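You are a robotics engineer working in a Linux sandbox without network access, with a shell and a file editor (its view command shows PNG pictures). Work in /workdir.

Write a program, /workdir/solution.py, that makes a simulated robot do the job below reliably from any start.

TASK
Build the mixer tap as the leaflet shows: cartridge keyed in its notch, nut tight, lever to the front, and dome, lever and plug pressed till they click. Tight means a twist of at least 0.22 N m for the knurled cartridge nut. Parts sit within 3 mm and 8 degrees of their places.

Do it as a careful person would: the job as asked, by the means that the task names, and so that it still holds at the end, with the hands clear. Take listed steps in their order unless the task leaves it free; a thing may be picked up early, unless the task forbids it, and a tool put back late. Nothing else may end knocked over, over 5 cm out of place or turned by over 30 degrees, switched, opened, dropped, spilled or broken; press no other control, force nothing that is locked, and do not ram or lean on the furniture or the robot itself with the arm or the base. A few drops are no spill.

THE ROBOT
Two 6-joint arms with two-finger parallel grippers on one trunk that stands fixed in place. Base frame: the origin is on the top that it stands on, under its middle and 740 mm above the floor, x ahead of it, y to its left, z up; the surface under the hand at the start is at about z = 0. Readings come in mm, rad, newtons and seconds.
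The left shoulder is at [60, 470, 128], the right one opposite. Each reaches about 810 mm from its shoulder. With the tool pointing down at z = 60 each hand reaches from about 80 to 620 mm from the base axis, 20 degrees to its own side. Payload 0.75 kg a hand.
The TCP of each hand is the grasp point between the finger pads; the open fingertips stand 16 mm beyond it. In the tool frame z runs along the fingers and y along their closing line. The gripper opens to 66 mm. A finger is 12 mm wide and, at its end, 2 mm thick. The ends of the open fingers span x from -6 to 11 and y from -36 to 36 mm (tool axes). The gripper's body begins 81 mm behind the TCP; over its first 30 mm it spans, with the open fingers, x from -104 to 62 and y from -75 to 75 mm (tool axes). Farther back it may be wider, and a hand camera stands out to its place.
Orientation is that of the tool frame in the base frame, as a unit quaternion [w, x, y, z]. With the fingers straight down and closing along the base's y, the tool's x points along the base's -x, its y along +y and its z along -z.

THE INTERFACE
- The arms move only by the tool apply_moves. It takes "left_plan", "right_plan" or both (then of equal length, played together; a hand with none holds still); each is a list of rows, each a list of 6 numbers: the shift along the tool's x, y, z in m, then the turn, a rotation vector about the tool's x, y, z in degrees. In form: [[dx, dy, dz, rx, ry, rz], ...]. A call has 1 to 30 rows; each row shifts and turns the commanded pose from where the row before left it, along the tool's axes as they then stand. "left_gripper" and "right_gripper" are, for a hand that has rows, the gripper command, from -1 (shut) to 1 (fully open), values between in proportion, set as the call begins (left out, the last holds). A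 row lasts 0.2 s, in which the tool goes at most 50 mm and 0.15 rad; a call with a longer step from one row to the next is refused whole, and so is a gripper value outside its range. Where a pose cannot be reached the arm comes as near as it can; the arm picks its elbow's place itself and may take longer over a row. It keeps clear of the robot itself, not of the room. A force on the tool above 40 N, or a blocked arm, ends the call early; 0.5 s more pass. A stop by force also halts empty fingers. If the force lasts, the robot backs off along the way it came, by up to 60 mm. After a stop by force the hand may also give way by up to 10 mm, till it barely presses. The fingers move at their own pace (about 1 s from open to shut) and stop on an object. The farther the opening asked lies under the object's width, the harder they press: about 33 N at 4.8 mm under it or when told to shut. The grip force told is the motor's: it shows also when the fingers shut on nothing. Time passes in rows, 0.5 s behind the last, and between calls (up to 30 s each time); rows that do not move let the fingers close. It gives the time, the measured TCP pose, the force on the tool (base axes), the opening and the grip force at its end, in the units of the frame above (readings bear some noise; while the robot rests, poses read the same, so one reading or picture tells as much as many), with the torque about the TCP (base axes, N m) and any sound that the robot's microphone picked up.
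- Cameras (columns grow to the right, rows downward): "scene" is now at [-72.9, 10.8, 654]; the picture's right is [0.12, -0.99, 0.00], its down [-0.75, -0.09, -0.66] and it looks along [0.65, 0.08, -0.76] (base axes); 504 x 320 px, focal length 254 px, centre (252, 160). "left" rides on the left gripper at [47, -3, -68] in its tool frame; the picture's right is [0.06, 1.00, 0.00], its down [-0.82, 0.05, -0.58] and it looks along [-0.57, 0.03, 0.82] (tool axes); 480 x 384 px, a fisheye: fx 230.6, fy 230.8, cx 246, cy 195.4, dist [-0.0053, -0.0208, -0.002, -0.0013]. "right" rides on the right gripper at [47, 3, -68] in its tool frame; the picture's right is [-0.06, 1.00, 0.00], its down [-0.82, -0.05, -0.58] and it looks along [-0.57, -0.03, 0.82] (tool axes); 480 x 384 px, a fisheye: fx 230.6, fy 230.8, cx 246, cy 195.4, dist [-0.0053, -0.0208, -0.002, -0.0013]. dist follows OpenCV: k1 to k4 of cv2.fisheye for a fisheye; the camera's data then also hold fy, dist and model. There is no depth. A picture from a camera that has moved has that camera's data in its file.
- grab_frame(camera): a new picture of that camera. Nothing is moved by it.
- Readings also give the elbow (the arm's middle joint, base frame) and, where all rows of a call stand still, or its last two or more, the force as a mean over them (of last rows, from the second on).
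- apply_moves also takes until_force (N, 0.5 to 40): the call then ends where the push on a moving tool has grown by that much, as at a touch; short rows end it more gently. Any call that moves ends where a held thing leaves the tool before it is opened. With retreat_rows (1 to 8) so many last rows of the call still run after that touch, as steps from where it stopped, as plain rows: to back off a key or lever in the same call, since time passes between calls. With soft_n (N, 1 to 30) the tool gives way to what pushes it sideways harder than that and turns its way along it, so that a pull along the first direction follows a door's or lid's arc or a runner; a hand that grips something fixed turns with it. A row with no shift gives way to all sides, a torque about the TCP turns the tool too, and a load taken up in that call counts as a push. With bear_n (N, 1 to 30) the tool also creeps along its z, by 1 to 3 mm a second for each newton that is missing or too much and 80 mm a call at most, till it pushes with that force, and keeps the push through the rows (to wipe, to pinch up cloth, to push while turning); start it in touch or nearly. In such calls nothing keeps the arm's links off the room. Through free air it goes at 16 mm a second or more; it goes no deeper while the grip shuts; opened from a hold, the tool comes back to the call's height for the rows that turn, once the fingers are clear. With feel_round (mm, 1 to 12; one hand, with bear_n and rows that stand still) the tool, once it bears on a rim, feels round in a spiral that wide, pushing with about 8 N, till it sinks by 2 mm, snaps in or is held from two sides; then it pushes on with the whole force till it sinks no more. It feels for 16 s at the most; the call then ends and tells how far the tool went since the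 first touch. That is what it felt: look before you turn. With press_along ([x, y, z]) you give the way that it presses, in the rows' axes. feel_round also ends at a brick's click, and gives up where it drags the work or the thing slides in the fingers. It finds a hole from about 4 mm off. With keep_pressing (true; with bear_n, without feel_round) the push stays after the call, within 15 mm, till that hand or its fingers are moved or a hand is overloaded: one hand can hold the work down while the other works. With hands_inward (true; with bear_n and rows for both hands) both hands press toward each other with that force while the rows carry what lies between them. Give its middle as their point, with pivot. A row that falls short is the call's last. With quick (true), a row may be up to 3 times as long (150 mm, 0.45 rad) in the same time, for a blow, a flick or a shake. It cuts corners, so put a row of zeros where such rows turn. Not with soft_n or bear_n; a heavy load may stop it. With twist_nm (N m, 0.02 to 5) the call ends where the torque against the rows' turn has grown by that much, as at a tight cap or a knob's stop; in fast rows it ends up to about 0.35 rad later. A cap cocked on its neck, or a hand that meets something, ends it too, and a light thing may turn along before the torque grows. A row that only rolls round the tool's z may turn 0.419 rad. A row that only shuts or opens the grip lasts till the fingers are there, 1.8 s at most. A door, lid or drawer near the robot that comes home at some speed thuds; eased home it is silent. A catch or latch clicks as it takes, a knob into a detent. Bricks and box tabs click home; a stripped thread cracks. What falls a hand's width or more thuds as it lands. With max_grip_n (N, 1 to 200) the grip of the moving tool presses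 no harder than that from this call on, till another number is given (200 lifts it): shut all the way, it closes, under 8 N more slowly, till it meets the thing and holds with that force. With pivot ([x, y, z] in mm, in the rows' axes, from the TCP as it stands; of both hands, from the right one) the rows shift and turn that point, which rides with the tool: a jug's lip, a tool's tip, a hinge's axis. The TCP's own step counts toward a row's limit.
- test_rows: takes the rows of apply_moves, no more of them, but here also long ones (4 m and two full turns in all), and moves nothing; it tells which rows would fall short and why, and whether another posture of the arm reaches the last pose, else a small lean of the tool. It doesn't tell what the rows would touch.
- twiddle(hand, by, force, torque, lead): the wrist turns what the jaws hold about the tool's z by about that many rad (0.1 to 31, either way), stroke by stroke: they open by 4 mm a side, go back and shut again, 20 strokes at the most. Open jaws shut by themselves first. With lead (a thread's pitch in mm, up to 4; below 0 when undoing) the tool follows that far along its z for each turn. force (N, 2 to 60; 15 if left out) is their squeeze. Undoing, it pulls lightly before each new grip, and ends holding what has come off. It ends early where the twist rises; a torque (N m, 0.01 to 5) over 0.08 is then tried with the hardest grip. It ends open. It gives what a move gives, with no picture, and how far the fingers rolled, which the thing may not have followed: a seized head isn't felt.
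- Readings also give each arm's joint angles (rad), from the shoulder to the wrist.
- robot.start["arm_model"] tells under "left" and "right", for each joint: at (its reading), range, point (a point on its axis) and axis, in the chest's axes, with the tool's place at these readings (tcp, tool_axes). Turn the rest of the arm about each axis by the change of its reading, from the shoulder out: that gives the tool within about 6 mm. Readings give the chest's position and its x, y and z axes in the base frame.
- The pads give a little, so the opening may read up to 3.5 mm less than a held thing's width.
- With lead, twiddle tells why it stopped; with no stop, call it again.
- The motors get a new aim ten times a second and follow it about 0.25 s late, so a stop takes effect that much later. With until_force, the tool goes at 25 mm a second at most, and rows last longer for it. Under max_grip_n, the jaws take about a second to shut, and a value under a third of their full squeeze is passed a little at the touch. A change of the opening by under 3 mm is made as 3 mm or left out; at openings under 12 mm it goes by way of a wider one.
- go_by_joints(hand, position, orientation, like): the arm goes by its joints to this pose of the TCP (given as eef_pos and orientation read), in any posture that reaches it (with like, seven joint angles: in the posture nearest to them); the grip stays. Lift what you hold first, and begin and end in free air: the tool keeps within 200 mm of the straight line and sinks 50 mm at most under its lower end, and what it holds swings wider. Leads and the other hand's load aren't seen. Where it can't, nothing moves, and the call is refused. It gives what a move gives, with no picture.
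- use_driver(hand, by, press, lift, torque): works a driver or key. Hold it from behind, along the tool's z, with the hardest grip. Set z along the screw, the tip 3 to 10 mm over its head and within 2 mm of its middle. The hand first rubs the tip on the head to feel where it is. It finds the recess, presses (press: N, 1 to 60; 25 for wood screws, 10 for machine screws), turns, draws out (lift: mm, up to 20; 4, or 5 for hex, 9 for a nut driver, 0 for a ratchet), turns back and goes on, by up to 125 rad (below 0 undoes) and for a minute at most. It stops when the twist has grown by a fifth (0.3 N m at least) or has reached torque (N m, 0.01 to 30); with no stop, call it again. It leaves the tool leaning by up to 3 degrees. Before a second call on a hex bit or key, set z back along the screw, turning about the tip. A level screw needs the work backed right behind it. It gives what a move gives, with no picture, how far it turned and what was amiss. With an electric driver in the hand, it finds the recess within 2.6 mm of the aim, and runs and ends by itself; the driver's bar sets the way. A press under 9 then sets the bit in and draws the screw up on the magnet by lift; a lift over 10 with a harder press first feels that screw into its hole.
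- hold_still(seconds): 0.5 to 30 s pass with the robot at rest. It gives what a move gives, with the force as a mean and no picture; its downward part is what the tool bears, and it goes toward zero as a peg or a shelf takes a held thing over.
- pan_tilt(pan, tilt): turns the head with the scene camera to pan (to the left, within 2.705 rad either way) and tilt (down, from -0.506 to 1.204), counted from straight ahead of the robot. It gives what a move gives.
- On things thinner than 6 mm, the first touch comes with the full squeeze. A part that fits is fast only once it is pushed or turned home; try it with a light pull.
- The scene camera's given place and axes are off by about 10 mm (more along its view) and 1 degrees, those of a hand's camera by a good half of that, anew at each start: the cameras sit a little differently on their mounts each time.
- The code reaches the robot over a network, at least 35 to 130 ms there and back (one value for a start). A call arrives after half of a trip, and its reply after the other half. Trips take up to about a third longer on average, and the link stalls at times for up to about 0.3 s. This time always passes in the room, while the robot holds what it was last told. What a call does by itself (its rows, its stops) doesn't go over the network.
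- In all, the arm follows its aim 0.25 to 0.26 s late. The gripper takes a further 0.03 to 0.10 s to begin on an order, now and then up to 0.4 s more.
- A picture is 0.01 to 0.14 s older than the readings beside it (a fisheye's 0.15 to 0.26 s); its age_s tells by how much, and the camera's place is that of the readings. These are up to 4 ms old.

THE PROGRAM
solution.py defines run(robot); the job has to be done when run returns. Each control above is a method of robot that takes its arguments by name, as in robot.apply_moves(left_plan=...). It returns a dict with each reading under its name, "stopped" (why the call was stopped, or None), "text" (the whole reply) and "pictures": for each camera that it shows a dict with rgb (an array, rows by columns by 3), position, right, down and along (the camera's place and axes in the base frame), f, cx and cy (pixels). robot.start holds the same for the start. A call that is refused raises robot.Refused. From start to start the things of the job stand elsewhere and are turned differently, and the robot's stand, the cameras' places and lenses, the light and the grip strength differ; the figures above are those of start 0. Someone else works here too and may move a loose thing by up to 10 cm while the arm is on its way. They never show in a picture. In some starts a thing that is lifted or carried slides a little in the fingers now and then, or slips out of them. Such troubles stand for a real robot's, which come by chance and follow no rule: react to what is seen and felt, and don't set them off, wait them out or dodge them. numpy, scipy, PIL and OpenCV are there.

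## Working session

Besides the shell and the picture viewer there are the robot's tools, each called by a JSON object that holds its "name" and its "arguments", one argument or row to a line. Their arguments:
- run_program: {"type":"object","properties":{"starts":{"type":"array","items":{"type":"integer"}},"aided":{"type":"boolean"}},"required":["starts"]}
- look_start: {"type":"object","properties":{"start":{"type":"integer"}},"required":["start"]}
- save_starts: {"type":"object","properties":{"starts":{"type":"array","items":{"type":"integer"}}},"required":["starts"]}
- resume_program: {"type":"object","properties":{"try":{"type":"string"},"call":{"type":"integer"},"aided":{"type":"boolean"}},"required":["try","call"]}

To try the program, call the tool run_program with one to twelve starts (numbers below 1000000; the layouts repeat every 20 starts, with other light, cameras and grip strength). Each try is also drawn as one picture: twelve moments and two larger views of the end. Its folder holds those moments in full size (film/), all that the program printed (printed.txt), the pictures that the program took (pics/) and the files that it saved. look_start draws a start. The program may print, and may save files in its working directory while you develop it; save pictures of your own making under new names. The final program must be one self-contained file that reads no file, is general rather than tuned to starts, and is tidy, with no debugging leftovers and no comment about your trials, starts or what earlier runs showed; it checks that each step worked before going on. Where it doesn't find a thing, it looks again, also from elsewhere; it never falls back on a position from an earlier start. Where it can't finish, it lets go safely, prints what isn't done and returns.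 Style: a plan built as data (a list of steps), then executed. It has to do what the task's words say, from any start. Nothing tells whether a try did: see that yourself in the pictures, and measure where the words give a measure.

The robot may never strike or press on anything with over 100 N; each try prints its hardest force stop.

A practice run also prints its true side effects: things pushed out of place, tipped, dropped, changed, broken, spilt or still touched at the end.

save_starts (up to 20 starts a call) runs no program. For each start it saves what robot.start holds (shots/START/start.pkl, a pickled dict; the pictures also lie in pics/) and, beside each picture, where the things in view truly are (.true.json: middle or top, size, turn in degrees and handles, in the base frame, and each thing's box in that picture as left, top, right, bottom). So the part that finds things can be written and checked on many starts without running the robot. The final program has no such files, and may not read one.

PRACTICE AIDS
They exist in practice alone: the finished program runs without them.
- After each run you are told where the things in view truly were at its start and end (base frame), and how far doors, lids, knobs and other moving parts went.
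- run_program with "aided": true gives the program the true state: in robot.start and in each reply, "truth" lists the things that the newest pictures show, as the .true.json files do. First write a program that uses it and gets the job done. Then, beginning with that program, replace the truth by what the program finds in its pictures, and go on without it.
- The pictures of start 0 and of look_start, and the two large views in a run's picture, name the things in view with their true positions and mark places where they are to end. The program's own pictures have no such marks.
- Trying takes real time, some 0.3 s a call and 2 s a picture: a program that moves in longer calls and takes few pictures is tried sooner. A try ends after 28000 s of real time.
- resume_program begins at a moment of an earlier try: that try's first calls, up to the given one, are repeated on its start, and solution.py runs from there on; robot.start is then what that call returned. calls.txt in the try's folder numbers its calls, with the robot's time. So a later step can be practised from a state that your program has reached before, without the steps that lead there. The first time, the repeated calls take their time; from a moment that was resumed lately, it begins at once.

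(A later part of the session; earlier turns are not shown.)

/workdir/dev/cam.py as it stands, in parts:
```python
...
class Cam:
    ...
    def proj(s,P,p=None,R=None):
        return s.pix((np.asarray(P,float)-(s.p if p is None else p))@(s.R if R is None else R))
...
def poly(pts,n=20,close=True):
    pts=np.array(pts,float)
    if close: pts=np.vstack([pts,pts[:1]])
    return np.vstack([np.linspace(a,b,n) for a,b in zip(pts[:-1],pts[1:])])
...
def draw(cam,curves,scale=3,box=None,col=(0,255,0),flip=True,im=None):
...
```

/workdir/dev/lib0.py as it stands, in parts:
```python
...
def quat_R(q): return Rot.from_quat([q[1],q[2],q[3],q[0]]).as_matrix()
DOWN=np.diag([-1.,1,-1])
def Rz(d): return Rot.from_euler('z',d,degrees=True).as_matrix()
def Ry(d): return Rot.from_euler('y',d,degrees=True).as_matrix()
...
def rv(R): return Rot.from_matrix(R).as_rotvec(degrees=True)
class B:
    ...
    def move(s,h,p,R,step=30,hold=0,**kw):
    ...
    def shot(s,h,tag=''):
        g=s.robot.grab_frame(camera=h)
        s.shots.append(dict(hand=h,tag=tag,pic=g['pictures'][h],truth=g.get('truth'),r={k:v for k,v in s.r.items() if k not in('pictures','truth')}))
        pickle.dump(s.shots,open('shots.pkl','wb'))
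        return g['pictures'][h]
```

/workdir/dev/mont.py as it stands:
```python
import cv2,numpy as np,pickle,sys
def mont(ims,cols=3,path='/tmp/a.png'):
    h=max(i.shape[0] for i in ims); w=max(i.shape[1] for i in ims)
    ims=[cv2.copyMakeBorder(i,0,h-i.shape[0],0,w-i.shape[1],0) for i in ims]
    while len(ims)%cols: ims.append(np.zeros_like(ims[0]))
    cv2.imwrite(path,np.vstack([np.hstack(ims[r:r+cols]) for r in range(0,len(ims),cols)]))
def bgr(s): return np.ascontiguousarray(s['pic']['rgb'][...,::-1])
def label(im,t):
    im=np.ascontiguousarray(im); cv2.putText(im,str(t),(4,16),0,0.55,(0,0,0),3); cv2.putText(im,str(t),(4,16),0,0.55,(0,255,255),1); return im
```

View /tmp/a.png

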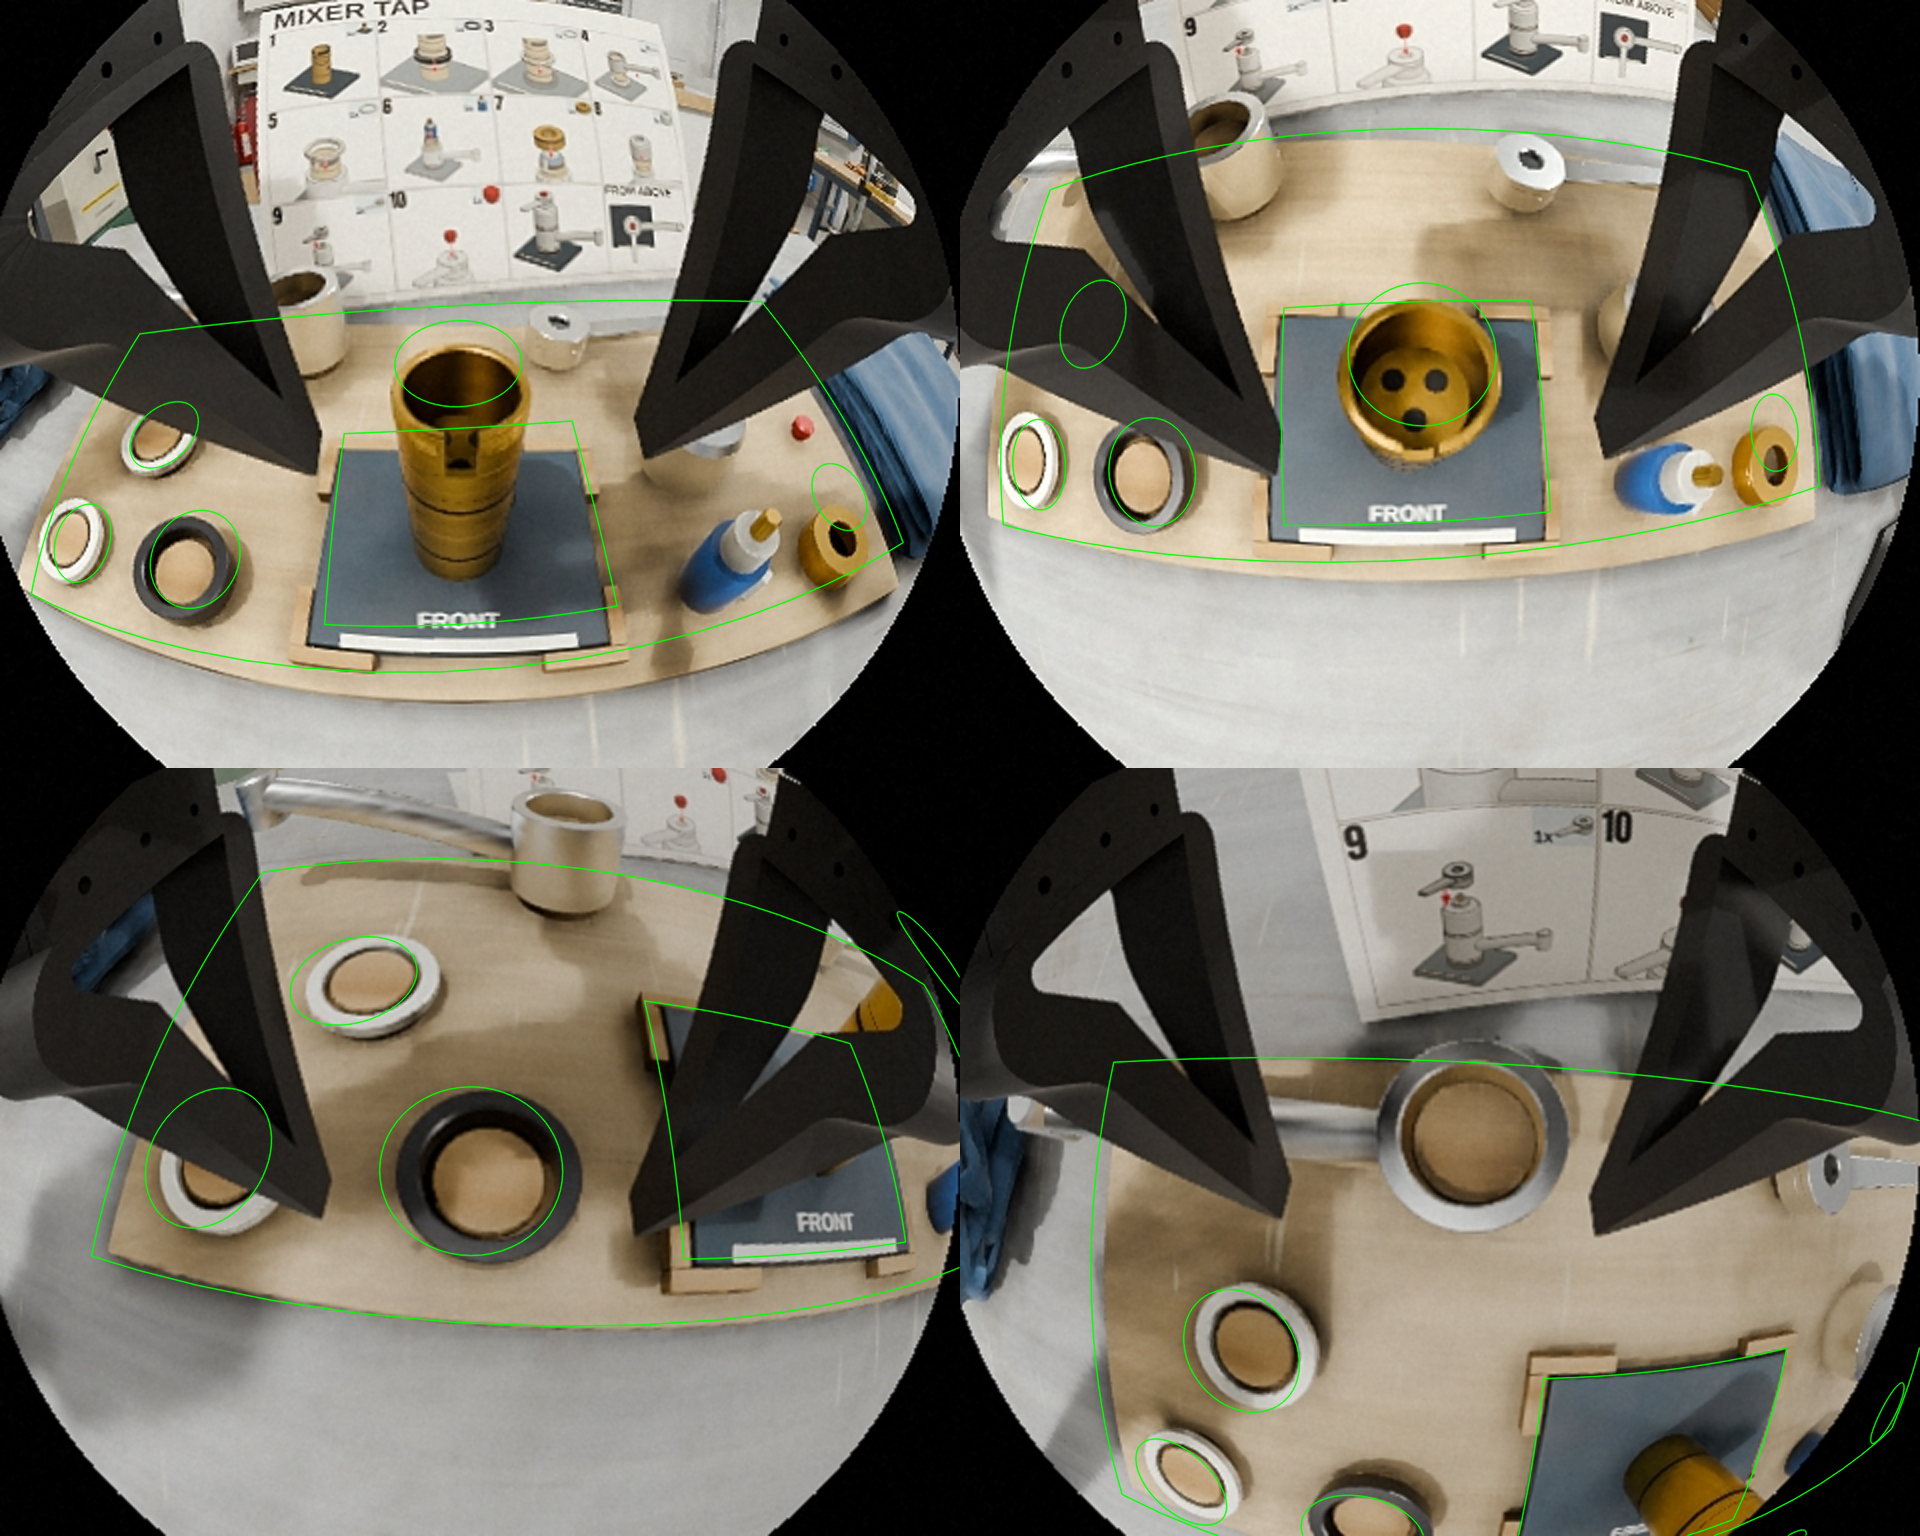

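```bash
cd /workdir/dev; python3 -c "
from cam import *
from mont import *
from lib0 import *
np.set_printoptions(precision=2,suppress=True,linewidth=200)
ims=[]
for i in range(20):
    s=pickle.load(open(f'../shots/{i}/start.pkl','rb'))
    out=[]
    for h in('left','right'):
        c=Cam(s['pictures'][h]);R=quat_R(s[h+'_orientation']);p=np.array(s[h+'_eef_pos'])
        out+=[R.T@(c.p-p),rv(R.T@c.R),c.f,c.c]
        if i<8 and h=='right':
            T=[p+R@np.array(v) for v in ([0,-33,0],[0,-33,16],[0,33,16],[0,33,0])]
            ims.append(label(draw(c,[poly(T,close=False)],scale=2,box=(120,110,370,260)),i))
    print(i,*out)
mont(ims,4)
"
```

```text
0 [ 47.94  -2.02 -67.54] [-28.1  -26.48  83.52] [230.6 230.8] [245.5 194.9] [ 48.21   2.65 -68.84] [-26.87 -28.59  90.14] [230.6 230.8] [245.5 194.9]
1 [ 47.63  -3.72 -67.46] [-28.16 -26.52  83.58] [230.6 230.8] [245.5 194.9] [ 46.41   1.55 -68.74] [-26.8  -28.53  90.17] [230.6 230.8] [245.5 194.9]
2 [ 47.6   -2.62 -67.54] [-28.13 -26.56  83.6 ] [230.6 230.8] [245.5 194.9] [ 48.31   2.77 -68.65] [-26.87 -28.56  90.21] [230.6 230.8] [245.5 194.9]
3 [ 46.24  -2.38 -67.47] [-28.   -26.35  83.62] [230.6 230.8] [245.5 194.9] [ 46.44   4.06 -68.98] [-26.76 -28.39  90.26] [230.6 230.8] [245.5 194.9]
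4 [ 46.1   -2.62 -67.35] [-28.06 -26.43  83.57] [230.6 230.8] [245.5 194.9] [ 46.54   4.1  -68.77] [-26.8 -28.6  90.2] [230.6 230.8] [245.5 194.9]
5 [ 47.79  -2.51 -67.44] [-28.15 -26.41  83.56] [230.6 230.8] [245.5 194.9] [ 48.01   2.24 -68.93] [-26.88 -28.44  90.28] [230.6 230.8] [245.5 194.9]
6 [ 47.64  -2.25 -67.74] [-28.1  -26.5   83.61] [230.6 230.8] [245.5 194.9] [ 48.25   2.57 -68.75] [-26.91 -28.56  90.28] [230.6 230.8] [245.5 194.9]
7 [ 46.41  -2.52 -67.85] [-28.08 -26.45  83.63] [230.6 230.8] [245.5 194.9] [ 46.17   3.6  -68.76] [-26.79 -28.44  90.19] [230.6 230.8] [245.5 194.9]
8 [ 46.1   -2.81 -67.66] [-28.05 -26.36  83.66] [230.6 230.8] [245.5 194.9] [ 45.91   3.61 -68.87] [-26.85 -28.43  90.25] [230.6 230.8] [245.5 194.9]
9 [ 47.34  -3.38 -67.97] [-28.1  -26.44  83.67] [230.6 230.8] [245.5 194.9] [ 46.82   1.82 -68.64] [-26.99 -28.54  90.15] [230.6 230.8] [245.5 194.9]
10 [ 46.24  -2.71 -67.76] [-28.19 -26.39  83.76] [230.6 230.8] [245.5 194.9] [ 46.4    3.72 -68.64] [-26.82 -28.39  90.31] [230.6 230.8] [245.5 194.9]
11 [ 47.73  -2.61 -67.45] [-28.03 -26.45  83.62] [230.6 230.8] [245.5 194.9] [ 48.11   2.35 -68.63] [-26.82 -28.67  90.22] [230.6 230.8] [245.5 194.9]
12 [ 47.74  -2.12 -67.64] [-28.13 -26.53  83.7 ] [230.6 230.8] [245.5 194.9] [ 48.35   2.41 -68.44] [-26.92 -28.62  90.24] [230.6 230.8] [245.5 194.9]
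13 [ 47.79  -3.65 -67.65] [-28.02 -26.39  83.56] [230.6 230.8] [245.5 194.9] [ 47.01   1.85 -68.84] [-26.75 -28.57  90.21] [230.6 230.8] [245.5 194.9]
14 [ 47.44  -2.38 -67.86] [-28.04 -26.41  83.62] [230.6 230.8] [245.5 194.9] [ 47.71   2.42 -68.93] [-26.86 -28.49  90.25] [230.6 230.8] [245.5 194.9]
15 [ 47.04  -1.92 -67.65] [-28.15 -26.59  83.65] [230.6 230.8] [245.5 194.9] [ 48.01   3.45 -68.74] [-26.92 -28.62  90.28] [230.6 230.8] [245.5 194.9]
16 [ 46.7   -2.4  -68.05] [-27.94 -26.34  83.5 ] [230.6 230.8] [245.5 194.9] [ 47.51   3.55 -68.55] [-26.73 -28.56  90.13] [230.6 230.8] [245.5 194.9]
17 [ 47.5   -2.22 -67.74] [-27.96 -26.3   83.58] [230.6 230.8] [245.5 194.9] [ 48.24   3.05 -68.54] [-26.73 -28.49  90.19] [230.6 230.8] [245.5 194.9]
18 [ 47.24  -2.45 -67.65] [-28.04 -26.42  83.66] [230.6 230.8] [245.5 194.9] [ 47.71   2.25 -68.44] [-26.86 -28.41  90.19] [230.6 230.8] [245.5 194.9]
19 [ 46.49  -3.54 -68.05] [-28.07 -26.38  83.63] [230.6 230.8] [245.5 194.9] [ 46.11   2.68 -68.74] [-26.83 -28.47  90.29] [230.6 230.8] [245.5 194.9]
```

View /tmp/a.png

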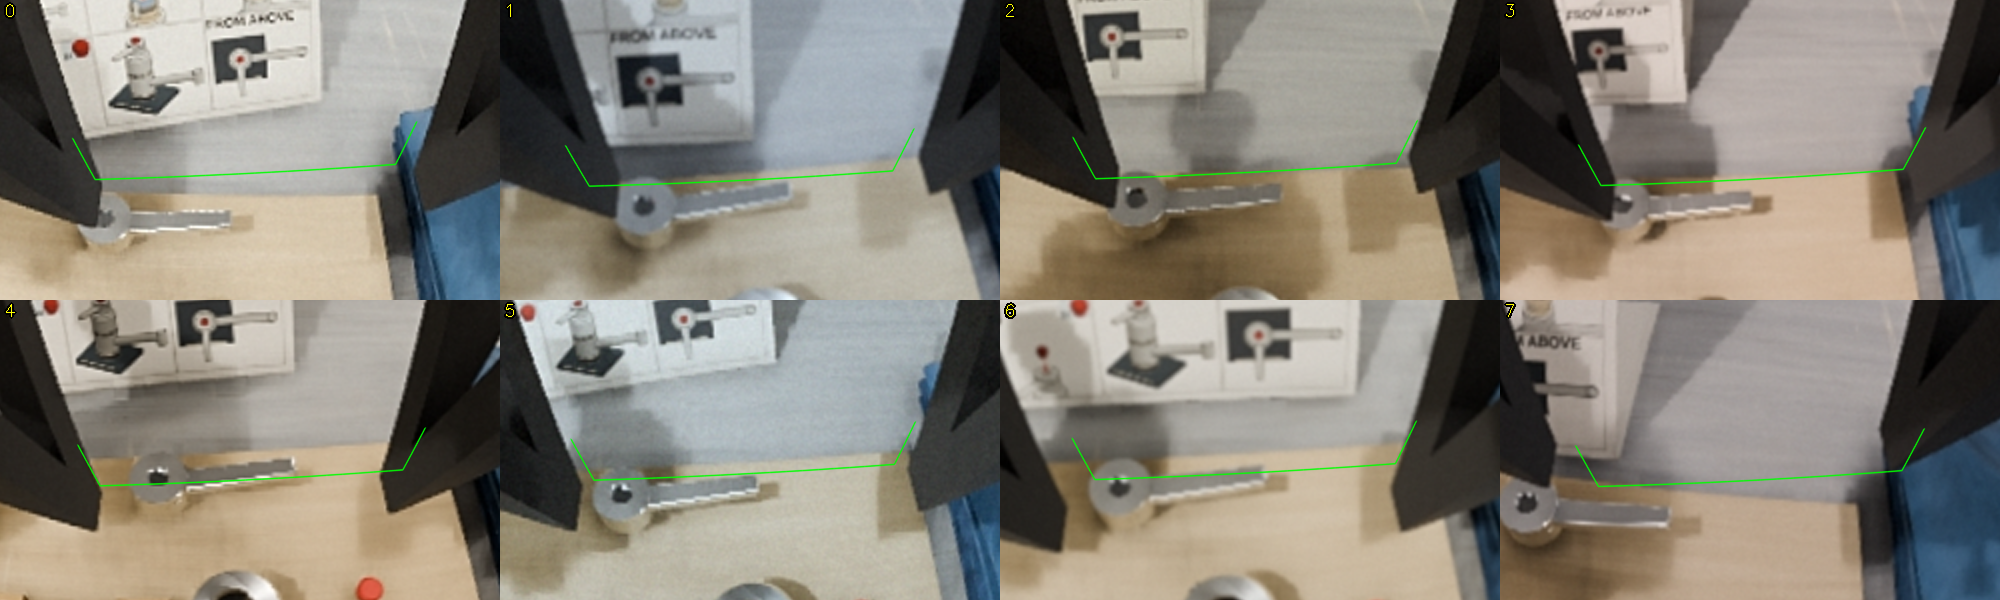

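```bash
cd /workdir; cat > solution.py <<'EOF'
import sys; sys.path.insert(0,'/workdir/dev')
from lib0 import *
from kin import *
def run(robot):
    b=B(robot)
    y0=[t for t in robot.start['truth'] if t['name']=='tap body'][0]['centre'][1]
    b.move('left',[300,y0+260,280],DOWN)
    b.move('right',[300,y0-260,280],DOWN)
    for h,sg in (('right',-1),('left',1)):
        R=Rz(sg*-40)@Ry(30)@DOWN
        p=[150,y0+sg*120,200]
        b.move(h,p,R,hold=2)
        p=[130,y0+sg*120,70]
        b.move(h,p,R,hold=2)
        for g in (1,0.5,0,-0.5,-1):
            r=b.move(h,p,R,hold=5,**{h+'_gripper':g}); print(r[h+'_width'],r[h+'_grip_force']); b.shot(h,'g')
        b.move(h,[150,y0+sg*120,200],R)
        if h=='right':
            R=DOWN
            b.move(h,[370,y0-20,200],R)
            b.move(h,[370,y0-20,60],R,hold=2)
            for z in (40,30,20,10,0,-10,-20,-35,-50,-65,-80):
                r=b.move(h,[370,y0-20,z],R,hold=3); print('   z',r[h+'_eef_pos'],r[h+'_torque'])
                if z in(40,-20,-80): b.shot(h,'press')
                if r['stopped']: print(r['text']);break
            r=robot.go_by_joints(hand=h,position=[370,y0-20,200],orientation=[0,0,1,0]); print(r['text'][:600]); b.cmd[h]=[np.array([370,y0-20,200.]),DOWN]
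        b.move(h,[300,y0+sg*260,280],DOWN)
    r=robot.test_rows(right_plan=[[0.025,0.26,0.05,0,0,0],[0,0.03,0,0,0,0],[0,0.03,0,0,0,0]]); print(r['text'])
EOF
```

```text
(no output)
```

{"name": "run_program", "arguments": {
  "starts": [1,7,12],
  "aided": true
}}

```text
start 1: the program crashed; ended at 32 s after 24 calls; force stops 1, the hardest at 49 N; side effects: none; picture: runs/006_start1/film.png
truly, at the start (base frame, mm): black base ring middle [245.0, 145.0, 26.0], turned -90.0 degrees; white slide ring middle [245.0, 240.0, 23.0], turned -90.0 degrees; white slide ring middle [330.0, 200.0, 23.0], turned -90.0 degrees; swivel spout middle [420.0, 187.0, 60.0], turned 90.0 degrees; blue tap cartridge middle [244.0, -116.0, 47.0], turned -55.0 degrees; knurled cartridge nut middle [227.0, -204.0, 22.0], turned 39.0 degrees; chrome dome middle [330.0, -125.0, 35.0], turned -90.0 degrees; tap lever middle [420.0, -93.0, 37.0], turned 0.0 degrees; red lever plug middle [330.0, -215.0, 19.0], turned -90.0 degrees; tap body middle [275.0, 10.0, 68.0], turned -90.0 degrees; tap parts board middle [330.0, 10.0, 28.0], turned -90.0 degrees; mixer tap leaflet middle [602.0, 69.0, 133.0], turned -94.0 degrees; folded blue t-shirt middle [391.0, -447.0, 29.0], turned -89.0 degrees; folded blue t-shirt middle [397.0, -443.0, 9.0], turned -91.0 degrees; blue work t-shirt middle [378.0, 479.0, 54.0], its own corners (two of the hem, then the upper outer ends) [[467.0, 449.0, 2.0], [418.0, 468.0, 1.0], [481.0, 540.0, 16.0], [451.0, 522.0, 5.0]], the middle of its top edge [349.0, 484.0, 98.0], 10% lying open
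truly, at the end (base frame, mm): black base ring middle [245.0, 145.0, 26.0], turned -90.0 degrees; white slide ring middle [245.0, 240.0, 23.0], turned -90.0 degrees; white slide ring middle [330.0, 200.0, 23.0], turned -90.0 degrees; swivel spout middle [420.0, 187.0, 60.0], turned 90.0 degrees; blue tap cartridge middle [244.0, -116.0, 47.0], turned -55.0 degrees; knurled cartridge nut middle [227.0, -204.0, 22.0], turned 39.0 degrees; chrome dome middle [330.0, -125.0, 35.0], turned -90.0 degrees; tap lever middle [420.0, -93.0, 37.0], turned 0.0 degrees; red lever plug middle [330.0, -215.0, 19.0], turned -90.0 degrees; tap parts board middle [330.0, 10.0, 28.0], turned -90.0 degrees; tap body middle [275.0, 11.0, 68.0], turned -90.0 degrees; mixer tap leaflet middle [602.0, 69.0, 133.0], turned -94.0 degrees; blue work t-shirt middle [378.0, 479.0, 54.0], its own corners (two of the hem, then the upper outer ends) [[467.0, 449.0, 2.0], [418.0, 468.0, 1.0], [481.0, 540.0, 16.0], [451.0, 522.0, 5.0]], the middle of its top edge [349.0, 484.0, 98.0], 10% lying open; folded blue t-shirt middle [397.0, -443.0, 9.0], turned -91.0 degrees; folded blue t-shirt middle [391.0, -447.0, 29.0], turned -89.0 degrees
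-28.6, 42.8] [-0.19, 0.1, 0.0]
right to [370. -10.  30.] err [-38.3 -18.7  12.7] [-1.1  3.4  4.8] F [0.2, -0.2, 16.5] None 27.8
   z [331.7, -28.7, 42.7] [-0.26, 0.17, -0.03]
right to [370. -10.  20.] err [-38.4 -18.7  22.6] [-0.6  3.   4.8] F [-2.5, -5.6, 23.7] None 29.2
   z [331.6, -28.7, 42.6] [-0.33, 0.21, -0.01]
right to [370. -10.  10.] err [-37.8 -17.1  32.3] [0.2 2.5 5. ] F [-3.9, -7.6, 32.5] None 30.6
   z [332.2, -27.1, 42.3] [-0.45, 0.43, 0.08]
right to [370. -10.   0.] err [-37.6 -15.   42.5] [0.8 2.2 5.2] F [-1.1, -0.7, -0.5] stopped in row 3 (right hand): the force on the tool passed its limit at 49 N (the readings are from after the stop); the commanded pose is now the measured one 31.7
   z [332.4, -25.0, 42.5] [0.16, -0.09, -0.02]
time_s: 31.7
left_eef_pos: [298.3, 271.1, 279.9]
left_orientation: [0.0, -0.003, 1.0, 0.0]
left_ft_force: [-1.5, 2.2, -3.3]
left_mean force: [1.71, -2.43, 0.36]
left_torque: [-0.13, -0.16, -0.01]
left_width: 65.9
left_grip_force: 0.1
left_joint angles: [0.695, -0.15, 0.0, 1.566, 0.002, 1.726, 0.7]
left_elbow: [71.1, 461.0, 434.0]
right_eef_pos: [332.4, -25.0, 42.5]
right_orientation: [-0.019, -0.045, 0.999, 0.007]
right_ft_force: [-1.1, -0.7, -0.5]
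right_mean force: [-6.28, -12.51, 40.45]
right_torque: [0.16, -0.09, -0.02]
right_width: 0.0
right_grip_force: 0.1
right_joint angles: [1.007, 0.681, 0.0, 1.166, 0.042, 1.306, 0.904]
right_elbow: [185.9, -271.1, 324.0]
right joints allow a turn about the tool's z of: [2.094, -3.84]
chest position: [-0.0, 0.1, 127.9]
chest axes: [[1.0, 0.0, 0.0], [0.0, 1.0, 0.0], [0.0, 0.0, 1.0]]
head pan, tilt: [0.213, 1.059]
stops so far: 1, the hardest at 49 N
stopped in row 3 (right hand): the force on the tool passed its limit at 49 N (the readings are from after the stop); the commanded pose is now the measured one
Traceback (most recent call last):
  File "solution.py", line 26, in run
    r=robot.go_by_joints(hand=h,position=[370,y0-20,200],orientation=[0,0,1,0]); print(r['text'][:600]); b.cmd[h]=[np.array([370,y0-20,200.]),DOWN]
Refused: it found no way there; nothing moved

start 7: the program ran to its end; ended at 53 s after 41 calls; force stops 1, the hardest at 44 N; side effects: none; picture: runs/006_start7/film.png
truly, at the start (base frame, mm): black base ring middle [245.0, 95.0, 26.0], turned -90.0 degrees; white slide ring middle [245.0, 190.0, 23.0], turned -90.0 degrees; white slide ring middle [330.0, 150.0, 23.0], turned -90.0 degrees; swivel spout middle [420.0, 137.0, 60.0], turned 90.0 degrees; blue tap cartridge middle [244.0, -166.0, 47.0], turned -55.0 degrees; knurled cartridge nut middle [228.0, -249.0, 22.0], turned 44.0 degrees; chrome dome middle [330.0, -175.0, 35.0], turned -90.0 degrees; tap lever middle [420.0, -143.0, 37.0], turned 0.0 degrees; red lever plug middle [332.0, -238.0, 19.0], turned -143.0 degrees; tap body middle [275.0, -40.0, 68.0], turned -90.0 degrees; tap parts board middle [330.0, -40.0, 28.0], turned -90.0 degrees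; folded blue t-shirt middle [391.0, -497.0, 29.0], turned -89.0 degrees; mixer tap leaflet middle [578.0, 61.0, 133.0], turned -90.0 degrees; folded blue t-shirt middle [397.0, -493.0, 9.0], turned -91.0 degrees; blue work t-shirt middle [378.0, 429.0, 54.0], its own corners (two of the hem, then the upper outer ends) [[467.0, 399.0, 2.0], [418.0, 418.0, 1.0], [481.0, 490.0, 16.0], [451.0, 472.0, 5.0]], the middle of its top edge [348.0, 434.0, 98.0], 10% lying open
truly, at the end (base frame, mm): black base ring middle [245.0, 95.0, 26.0], turned -90.0 degrees; white slide ring middle [245.0, 190.0, 23.0], turned -90.0 degrees; white slide ring middle [330.0, 150.0, 23.0], turned -90.0 degrees; swivel spout middle [420.0, 137.0, 60.0], turned 90.0 degrees; blue tap cartridge middle [244.0, -166.0, 47.0], turned -55.0 degrees; knurled cartridge nut middle [228.0, -249.0, 22.0], turned 44.0 degrees; chrome dome middle [330.0, -175.0, 35.0], turned -90.0 degrees; tap lever middle [420.0, -143.0, 37.0], turned 0.0 degrees; red lever plug middle [332.0, -238.0, 19.0], turned -143.0 degrees; blue work t-shirt middle [378.0, 429.0, 54.0], its own corners (two of the hem, then the upper outer ends) [[467.0, 399.0, 2.0], [418.0, 418.0, 1.0], [481.0, 490.0, 16.0], [451.0, 472.0, 5.0]], the middle of its top edge [348.0, 434.0, 98.0], 10% lying open; folded blue t-shirt middle [391.0, -497.0, 29.0], turned -89.0 degrees; folded blue t-shirt middle [397.0, -493.0, 9.0], turned -91.0 degrees; tap body middle [275.0, -40.0, 68.0], turned -90.0 degrees; mixer tap leaflet middle [578.0, 61.0, 133.0], turned -90.0 degrees; tap parts board middle [330.0, -40.0, 28.0], turned -90.0 degrees
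_pos: [375.8, -56.8, 29.3]
right_orientation: [0.015, -0.001, 1.0, 0.015]
right_ft_force: [-1.6, -2.5, -0.5]
right_mean force: [-7.03, -8.36, 37.44]
right_torque: [0.06, -0.06, 0.0]
right_width: 0.0
right_grip_force: 0.0
right_joint angles: [0.92, 0.653, 0.0, 1.264, -0.005, 1.185, 0.92]
right_elbow: [199.1, -287.1, 330.1]
right joints allow a turn about the tool's z of: [2.094, -3.84]
chest position: [0.2, 0.1, 127.9]
chest axes: [[1.0, 0.0001, 0.0], [-0.0001, 1.0, 0.0], [0.0, 0.0, 1.0]]
head pan, tilt: [0.021, 0.915]
stops so far: 1, the hardest at 44 N
stopped in row 3 (right hand): the force on the tool passed its limit at 44 N (the readings are from after the stop); the commanded pose is now the measured one
time_s: 32.6
left_eef_pos: [301.5, 222.1, 277.9]
left_orientation: [-0.005, 0.001, 1.0, 0.002]
left_ft_force: [-3.1, 2.3, -3.5]
left_torque: [-0.11, -0.14, 0.02]
left_width: 66.0
left_grip_force: 0.0
left_joint angles: [0.796, -0.026, 0.0, 1.435, 0.005, 1.742, 0.794]
left_elbow: [96.1, 433.0, 429.1]
right_eef_pos: [371.1, -59.5, 175.1]
right_orientation: [-0.014, -0.001, 1.0, -0.02]
right_ft_force: [-2.1, -2.5, -3.2]
right_torque: [0.13, -0.05, 0.02]
right_width: 0.0
right_grip_force: 0.1
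right_joint angles: [0.923, 0.644, 0.0, 0.785, -0.002, 1.761, 0.92]
right_elbow: [197.0, -288.0, 331.9]
ch
right to [ 300. -300.  280.] err [ 3.4  4.  -8.9] [-0.6  1.1  0.1] F [5.0, 3.8, 3.2] None 35.0
left to [150.  80. 200.] err [1.7 4.2 0. ] [ 0.  -0.3  0.4] F [-2.5, 5.7, -2.3] None 37.5
left to [130.  80.  70.] err [0.9 1.  3.2] [-0.2 -0.3  0.3] F [0.9, -1.8, 1.8] None 39.5
left to [130.  80.  70.] err [0.7 1.3 2.8] [-0.2 -0.2  0.3] F [0.4, -0.4, 2.1] None 41.2
66.0 0.2
left to [130.  80.  70.] err [0.6 1.3 2.2] [-0.1 -0.1  0.1] F [0.7, -1.0, 3.0] None 43.4
50.0 0.1
left to [130.  80.  70.] err [0.4 1.5 1.7] [-0.1 -0.1  0.1] F [1.2, -1.8, 2.2] None 45.4
33.0 0.0
left to [130.  80.  70.] err [-0.1  1.8  1.5] [-0.1 -0.   0.1] F [0.4, -1.0, 1.8] None 47.5
16.0 0.1
left to [130.  80.  70.] err [-0.1  2.   1.2] [ 0.  -0.2  0. ] F [-0.2, 1.1, 1.1] None 49.5
0.0 23.5
left to [150.  80. 200.] err [  0.9  -2.4 -15.4] [ 1.9  0.5 -0. ] F [0.2, 0.6, -3.2] None 51.1
left to [300. 220. 280.] err [ 2.1 -0.6 -6.7] [ 0.6  1.6 -0.6] F [4.8, -4.5, 3.1] None 53.2
right hand would fall short: row 3 (row 3: the arm is stretched; short by 10.0 mm and 0.0 rad; no clear posture reaches the last pose from here; it does with the tool turned by [0.524, 0.0, 0.0] rad about the base axes)

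start 12: the program crashed; ended at 33 s after 27 calls; force stops 1, the hardest at 48 N; side effects: none; picture: runs/006_start12/film.png
truly, at the start (base frame, mm): black base ring middle [245.0, 195.0, 26.0], turned -90.0 degrees; white slide ring middle [245.0, 290.0, 23.0], turned -90.0 degrees; white slide ring middle [330.0, 250.0, 23.0], turned -90.0 degrees; swivel spout middle [420.0, 237.0, 60.0], turned 90.0 degrees; blue tap cartridge middle [244.0, -66.0, 47.0], turned -55.0 degrees; knurled cartridge nut middle [245.0, -160.0, 22.0], turned -90.0 degrees; chrome dome middle [330.0, -75.0, 35.0], turned -90.0 degrees; tap lever middle [420.0, -43.0, 37.0], turned 0.0 degrees; red lever plug middle [336.0, -159.0, 19.0], turned 77.0 degrees; tap body middle [275.0, 60.0, 68.0], turned -90.0 degrees; tap parts board middle [330.0, 60.0, 28.0], turned -90.0 degrees; mixer tap leaflet middle [591.0, 21.0, 133.0], turned -95.0 degrees; folded blue t-shirt middle [391.0, -397.0, 29.0], turned -89.0 degrees; folded blue t-shirt middle [397.0, -393.0, 9.0], turned -91.0 degrees; blue work t-shirt middle [378.0, 529.0, 54.0], its own corners (two of the hem, then the upper outer ends) [[467.0, 499.0, 2.0], [418.0, 518.0, 1.0], [481.0, 590.0, 16.0], [451.0, 572.0, 5.0]], the middle of its top edge [349.0, 534.0, 98.0], 10% lying open
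truly, at the end (base frame, mm): black base ring middle [245.0, 195.0, 26.0], turned -90.0 degrees; white slide ring middle [245.0, 290.0, 23.0], turned -90.0 degrees; white slide ring middle [330.0, 250.0, 23.0], turned -90.0 degrees; swivel spout middle [420.0, 237.0, 60.0], turned 90.0 degrees; blue tap cartridge middle [244.0, -69.0, 47.0], turned -57.0 degrees; knurled cartridge nut middle [245.0, -160.0, 22.0], turned -90.0 degrees; chrome dome middle [330.0, -75.0, 35.0], turned -90.0 degrees; tap lever middle [420.0, -43.0, 37.0], turned 0.0 degrees; red lever plug middle [336.0, -159.0, 19.0], turned 77.0 degrees; tap body middle [275.0, 60.0, 68.0], turned -90.0 degrees; tap parts board middle [330.0, 60.0, 28.0], turned -90.0 degrees; blue work t-shirt middle [378.0, 529.0, 54.0], its own corners (two of the hem, then the upper outer ends) [[467.0, 499.0, 2.0], [418.0, 518.0, 1.0], [481.0, 590.0, 16.0], [451.0, 572.0, 5.0]], the middle of its top edge [349.0, 534.0, 98.0], 10% lying open; mixer tap leaflet middle [591.0, 21.0, 133.0], turned -95.0 degrees; folded blue t-shirt middle [397.0, -393.0, 9.0], turned -91.0 degrees; folded blue t-shirt middle [391.0, -397.0, 29.0], turned -89.0 degrees
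[-5.3 14.  19. ] F [4.8, 4.9, 8.9] None 27.6
   z [224.5, -34.1, 28.2] [-0.17, 0.06, -0.02]
right to [370.  40.  10.] err [-145.6  -74.3   18.2] [-4.4 13.3 19. ] F [5.1, 1.9, 16.3] None 29.0
   z [224.4, -34.3, 28.2] [-0.22, 0.03, 0.06]
right to [370.  40.   0.] err [-145.7  -74.4   28.1] [-3.9 12.9 18.9] F [3.9, -2.8, 23.7] None 30.4
   z [224.3, -34.4, 28.1] [-0.32, 0.1, 0.04]
right to [370.  40. -10.] err [-145.8  -74.5   38.1] [-3.3 12.5 18.9] F [3.3, -6.1, 34.2] None 31.7
   z [224.2, -34.5, 28.1] [-0.38, 0.08, 0.06]
right to [370.  40. -20.] err [-145.7  -75.4   48.6] [-3.  12.2 18.9] F [-3.0, -4.8, -0.2] stopped in row 2 (right hand): the force on the tool passed its limit at 48 N (the readings are from after the stop); the commanded pose is now the measured one 32.7
   z [224.3, -35.4, 28.6] [0.1, -0.12, -0.01]
time_s: 32.7
left_eef_pos: [301.0, 321.8, 279.3]
left_orientation: [-0.002, -0.002, 1.0, -0.001]
left_ft_force: [-0.3, 0.6, -1.2]
left_torque: [-0.06, -0.04, 0.02]
left_width: 66.1
left_grip_force: 0.1
left_joint angles: [0.55, -0.239, 0.0, 1.658, 0.005, 1.726, 0.552]
left_elbow: [49.0, 477.1, 434.1]
right_eef_pos: [224.3, -35.4, 28.6]
right_orientation: [-0.106, -0.164, 0.98, -0.026]
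right_ft_force: [-3.0, -4.8, -0.2]
right_torque: [0.1, -0.12, -0.01]
right_width: 0.0
right_grip_force: 0.0
right_joint angles: [1.147, 0.604, 0.0, 1.368, 0.152, 1.333, 0.766]
right_elbow: [149.8, -270.0, 341.0]
right joints allow a turn about the tool's z of: [2.269, -3.84]
chest position: [-0.1, 0.2, 127.9]
chest axes: [[1.0, 0.0, 0.0], [0.0, 1.0, 0.0], [0.0, 0.0, 1.0]]
head pan, tilt: [0.108, 0.845]
stops so far: 1, the hardest at 48 N
stopped in row 2 (right hand): the force on the tool passed its limit at 48 N (the readings are from after the stop); the commanded pose is now the measured one
Traceback (most recent call last):
  File "solution.py", line 26, in run
    r=robot.go_by_joints(hand=h,position=[370,y0-20,200],orientation=[0,0,1,0]); print(r['text'][:600]); b.cmd[h]=[np.array([370,y0-20,200.]),DOWN]
Refused: it found no way there; nothing moved
```

```bash
cd /workdir/dev; cut -c1-250 ../runs/006_start7/printed.txt | sed -n 3,40p; python3 -c "
from cam import *
from mont import *
S=pickle.load(open('../runs/006_start7/shots.pkl','rb'))
print([(s['hand'],s['tag'],s['r'][s['hand']+'_width']) for s in S])
ims=[label(bgr(s)[::-1,::-1],str(i)+s['tag']) for i,s in enumerate(S)]
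mont([ims[i] for i in (0,2,4,5,7,8)],3)
"
```

```text
right to [ 150. -160.  200.] err [ 0.5  0.5 -1.2] [ 0.1 -0.7 -0.5] F [-3.0, -6.0, -3.1] None 5.7
right to [ 130. -160.   70.] err [3.7 1.7 3.5] [ 0.3 -0.8 -0.2] F [1.2, -0.1, 2.9] None 7.6
right to [ 130. -160.   70.] err [3.5 1.4 3.1] [ 0.3 -0.8 -0.2] F [-0.1, 0.6, 3.1] None 9.4
66.0 0.1
right to [ 130. -160.   70.] err [3.5 1.4 2.5] [ 0.3 -0.8 -0.2] F [1.5, 1.3, 1.8] None 11.4
50.0 0.1
right to [ 130. -160.   70.] err [3.4 1.5 2. ] [ 0.3 -0.8 -0.2] F [0.4, 0.0, 1.2] None 13.4
33.0 0.0
right to [ 130. -160.   70.] err [3.2 1.3 1.7] [ 0.4 -0.8 -0.3] F [1.0, 1.6, 1.4] None 15.4
16.0 0.1
right to [ 130. -160.   70.] err [3.  1.  1.3] [ 0.3 -0.8 -0.3] F [0.8, 1.9, 1.1] None 17.4
0.0 23.6
right to [ 150. -160.  200.] err [  0.6   1.1 -10.5] [-1.6  0.2  0.2] F [0.0, -0.5, -4.0] None 19.0
right to [370. -60. 200.] err [-1.  -1.3  2.8] [-0.1  0.2  0.3] F [-8.0, -8.4, -3.7] None 21.4
right to [370. -60.  60.] err [1.8 1.  6.9] [ 0.3 -0.2  0.1] F [0.3, 0.4, 2.9] None 23.3
right to [370. -60.  40.] err [2.  0.8 7. ] [ 0.3 -0.3  0.1] F [0.3, 1.7, 2.6] None 24.7
   z [372.0, -59.2, 47.0] [-0.12, 0.13, 0.02]
right to [370. -60.  30.] err [1.9 0.7 7.4] [ 0.3 -0.2  0.1] F [1.2, 0.5, 2.2] None 26.1
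   z [371.9, -59.3, 37.4] [-0.11, 0.16, -0.01]
right to [370. -60.  20.] err [2.4 1.3 8.6] [ 0.3 -0.3  0. ] F [0.1, -0.8, 9.8] None 27.4
   z [372.4, -58.7, 28.6] [-0.13, 0.23, -0.01]
right to [370. -60.  10.] err [ 3.4  2.2 18.4] [ 0.8 -0.7  0. ] F [-2.1, -2.6, 21.0] None 28.8
   z [373.4, -57.8, 28.4] [-0.34, 0.39, 0.09]
right to [370. -60.   0.] err [ 4.9  3.9 28.5] [ 1.4 -1.3  0. ] F [-4.4, -6.0, 26.2] None 30.1
   z [374.9, -56.1, 28.5] [-0.36, 0.46, 0.07]
right to [370. -60. -10.] err [ 5.8  3.2 39.3] [ 1.7 -1.7  0.1] F [-1.6, -2.5, -0.5] stopped in row 3 (right hand): the force on the tool passed its limit at 44 N (the readings are from after the stop); the commanded pose is now the measured one 31.2
   z [375.8, -56.8, 29.3] [0.06, -0.06, 0.0]
time_s: 31.2
left_eef_pos: [301.5, 222.1, 277.7]
left_orientation: [-0.005, 0.001, 1.0, 0.002]
left_ft_force: [-2.1, 2.6, -3.2]
left_mean force: [1.77, -0.59, 0.73]
left_torque: [-0.13, -0.09, -0.02]
left_width: 66.0
left_grip_force: 0.1
left_joint angles: [0.796, -0.026, 0.0, 1.436, 0.005, 1.742, 0.794]
left_elbow: [96.1, 433.0, 429.1]
right_eef_pos: [375.8, -56.8, 29.3]
[('right', 'g', 66.0), ('right', 'g', 50.0), ('right', 'g', 33.0), ('right', 'g', 16.0), ('right', 'g', 0.0), ('right', 'press', 0.0), ('left', 'g', 66.0), ('left', 'g', 50.0), ('left', 'g', 33.0), ('left', 'g', 16.0), ('left', 'g', 0.0)]
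```

View /tmp/a.png

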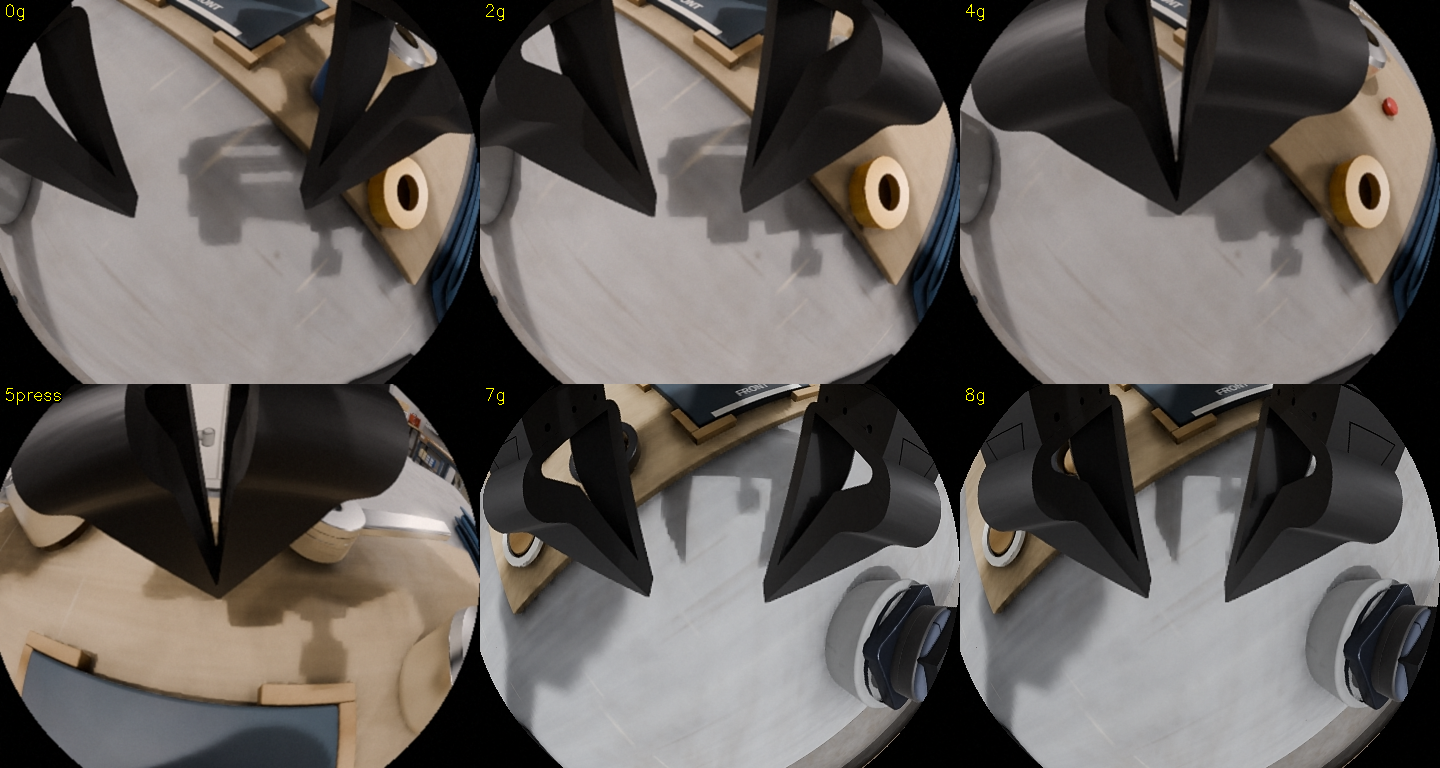

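```bash
cd /workdir/dev; cat > fingerfit.py <<'EOF'
from cam import *
from mont import *
from lib0 import quat_R, rv
from scipy.optimize import least_squares
from scipy.sparse import lil_matrix
np.set_printoptions(precision=2,suppress=True,linewidth=200)
NOM={'left':(np.array([47,-2.8,-67.7]),Rot.from_rotvec([-28.08,-26.44,83.6],degrees=True).as_matrix()),
     'right':(np.array([47.2,2.9,-68.7]),Rot.from_rotvec([-26.84,-28.52,90.2],degrees=True).as_matrix())}
pics=[]
keys={}
for i in range(20):
    s=pickle.load(open(f'../shots/{i}/start.pkl','rb'))
    for h in('left','right'):
        keys[i,h]=len(keys); pics.append((keys[i,h],h,Cam(s['pictures'][h]),66.))
for i in (1,7,12):
    for s in pickle.load(open(f'../runs/006_start{i}/shots.pkl','rb')):
        h=s['hand'];w=s['r'][h+'_width']
        if w>10: pics.append((keys[i,h],h,Cam(s['pic']),w))
for s in pickle.load(open(f'../runs/005_start0/shots.pkl','rb'))[::4]:
    pics.append((keys[0,s['hand']],s['hand'],Cam(s['pic']),66.))
for p in pics:
    g=p[2].rgb.astype(np.float32).mean(2); p[2].g=cv2.GaussianBlur(g,(0,0),0.6)
def pts(m,w,side):
    P=np.array([[m[0],m[1],-35],[m[2],m[3],16+m[4]],[m[5],m[6],m[7]],[m[8],m[9],-20]])
    P=P+[0,w/2,0]; P[:,1]*=side
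    return P
TS=[np.linspace(0,0.95,24),np.linspace(0.25,0.75,4),np.linspace(0.08,1,20)]
def samples(m,w):
    A=[];B=[];S=[]
    for side in(1,-1):
        P=pts(m,w,side)
        for a,b,t in zip(P[:-1],P[1:],TS):
            A.append(a+(b-a)*t[:,None]);B.append(np.tile((b-a)/np.linalg.norm(b-a)*side,(len(t),1)))
    return np.vstack(A),np.vstack(B)
def pose(h,x): return NOM[h][0]+x[:3],Rot.from_rotvec(x[3:],degrees=True).as_matrix()@NOM[h][1]
def normals(c,A,B,p,R):
    u=c.proj(A,p,R);t=c.proj(A+B*0.1,p,R)-u;t/=np.linalg.norm(t,axis=1)[:,None]
    return u,np.stack([t[:,1],-t[:,0]],1)
def prof(c,u,n,reach):
    o=np.arange(-reach-1,reach+1.01,0.5);X=(u[:,None]+o[None,:,None]*n[:,None]).astype(np.float32)
    v=cv2.remap(c.g,X[...,0],X[...,1],cv2.INTER_CUBIC,borderMode=cv2.BORDER_REPLICATE)
    return o[2:-2],(v[:,4:]-v[:,:-4])*(v[:,:-4]<110)
if __name__=='__main__':
    m=np.array([-10,0,-3,0,0,6,0,16,18,15.])
    c=pics[1][2]
    # tip pixels by nominal pose, for a first guess
    im=draw(c,[],scale=4,flip=False)
    for side in(1,-1):
        uv=c.proj(poly(pts(m,66,side),close=False),*NOM['right'])
        cv2.polylines(im,[((uv+.5)*4).astype(np.int32)],False,(0,255,0))
    cv2.imwrite('/tmp/a.png',im[500:,:][::-1,::-1])
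EOF
python3 fingerfit.py
```

```text
(no output)
```

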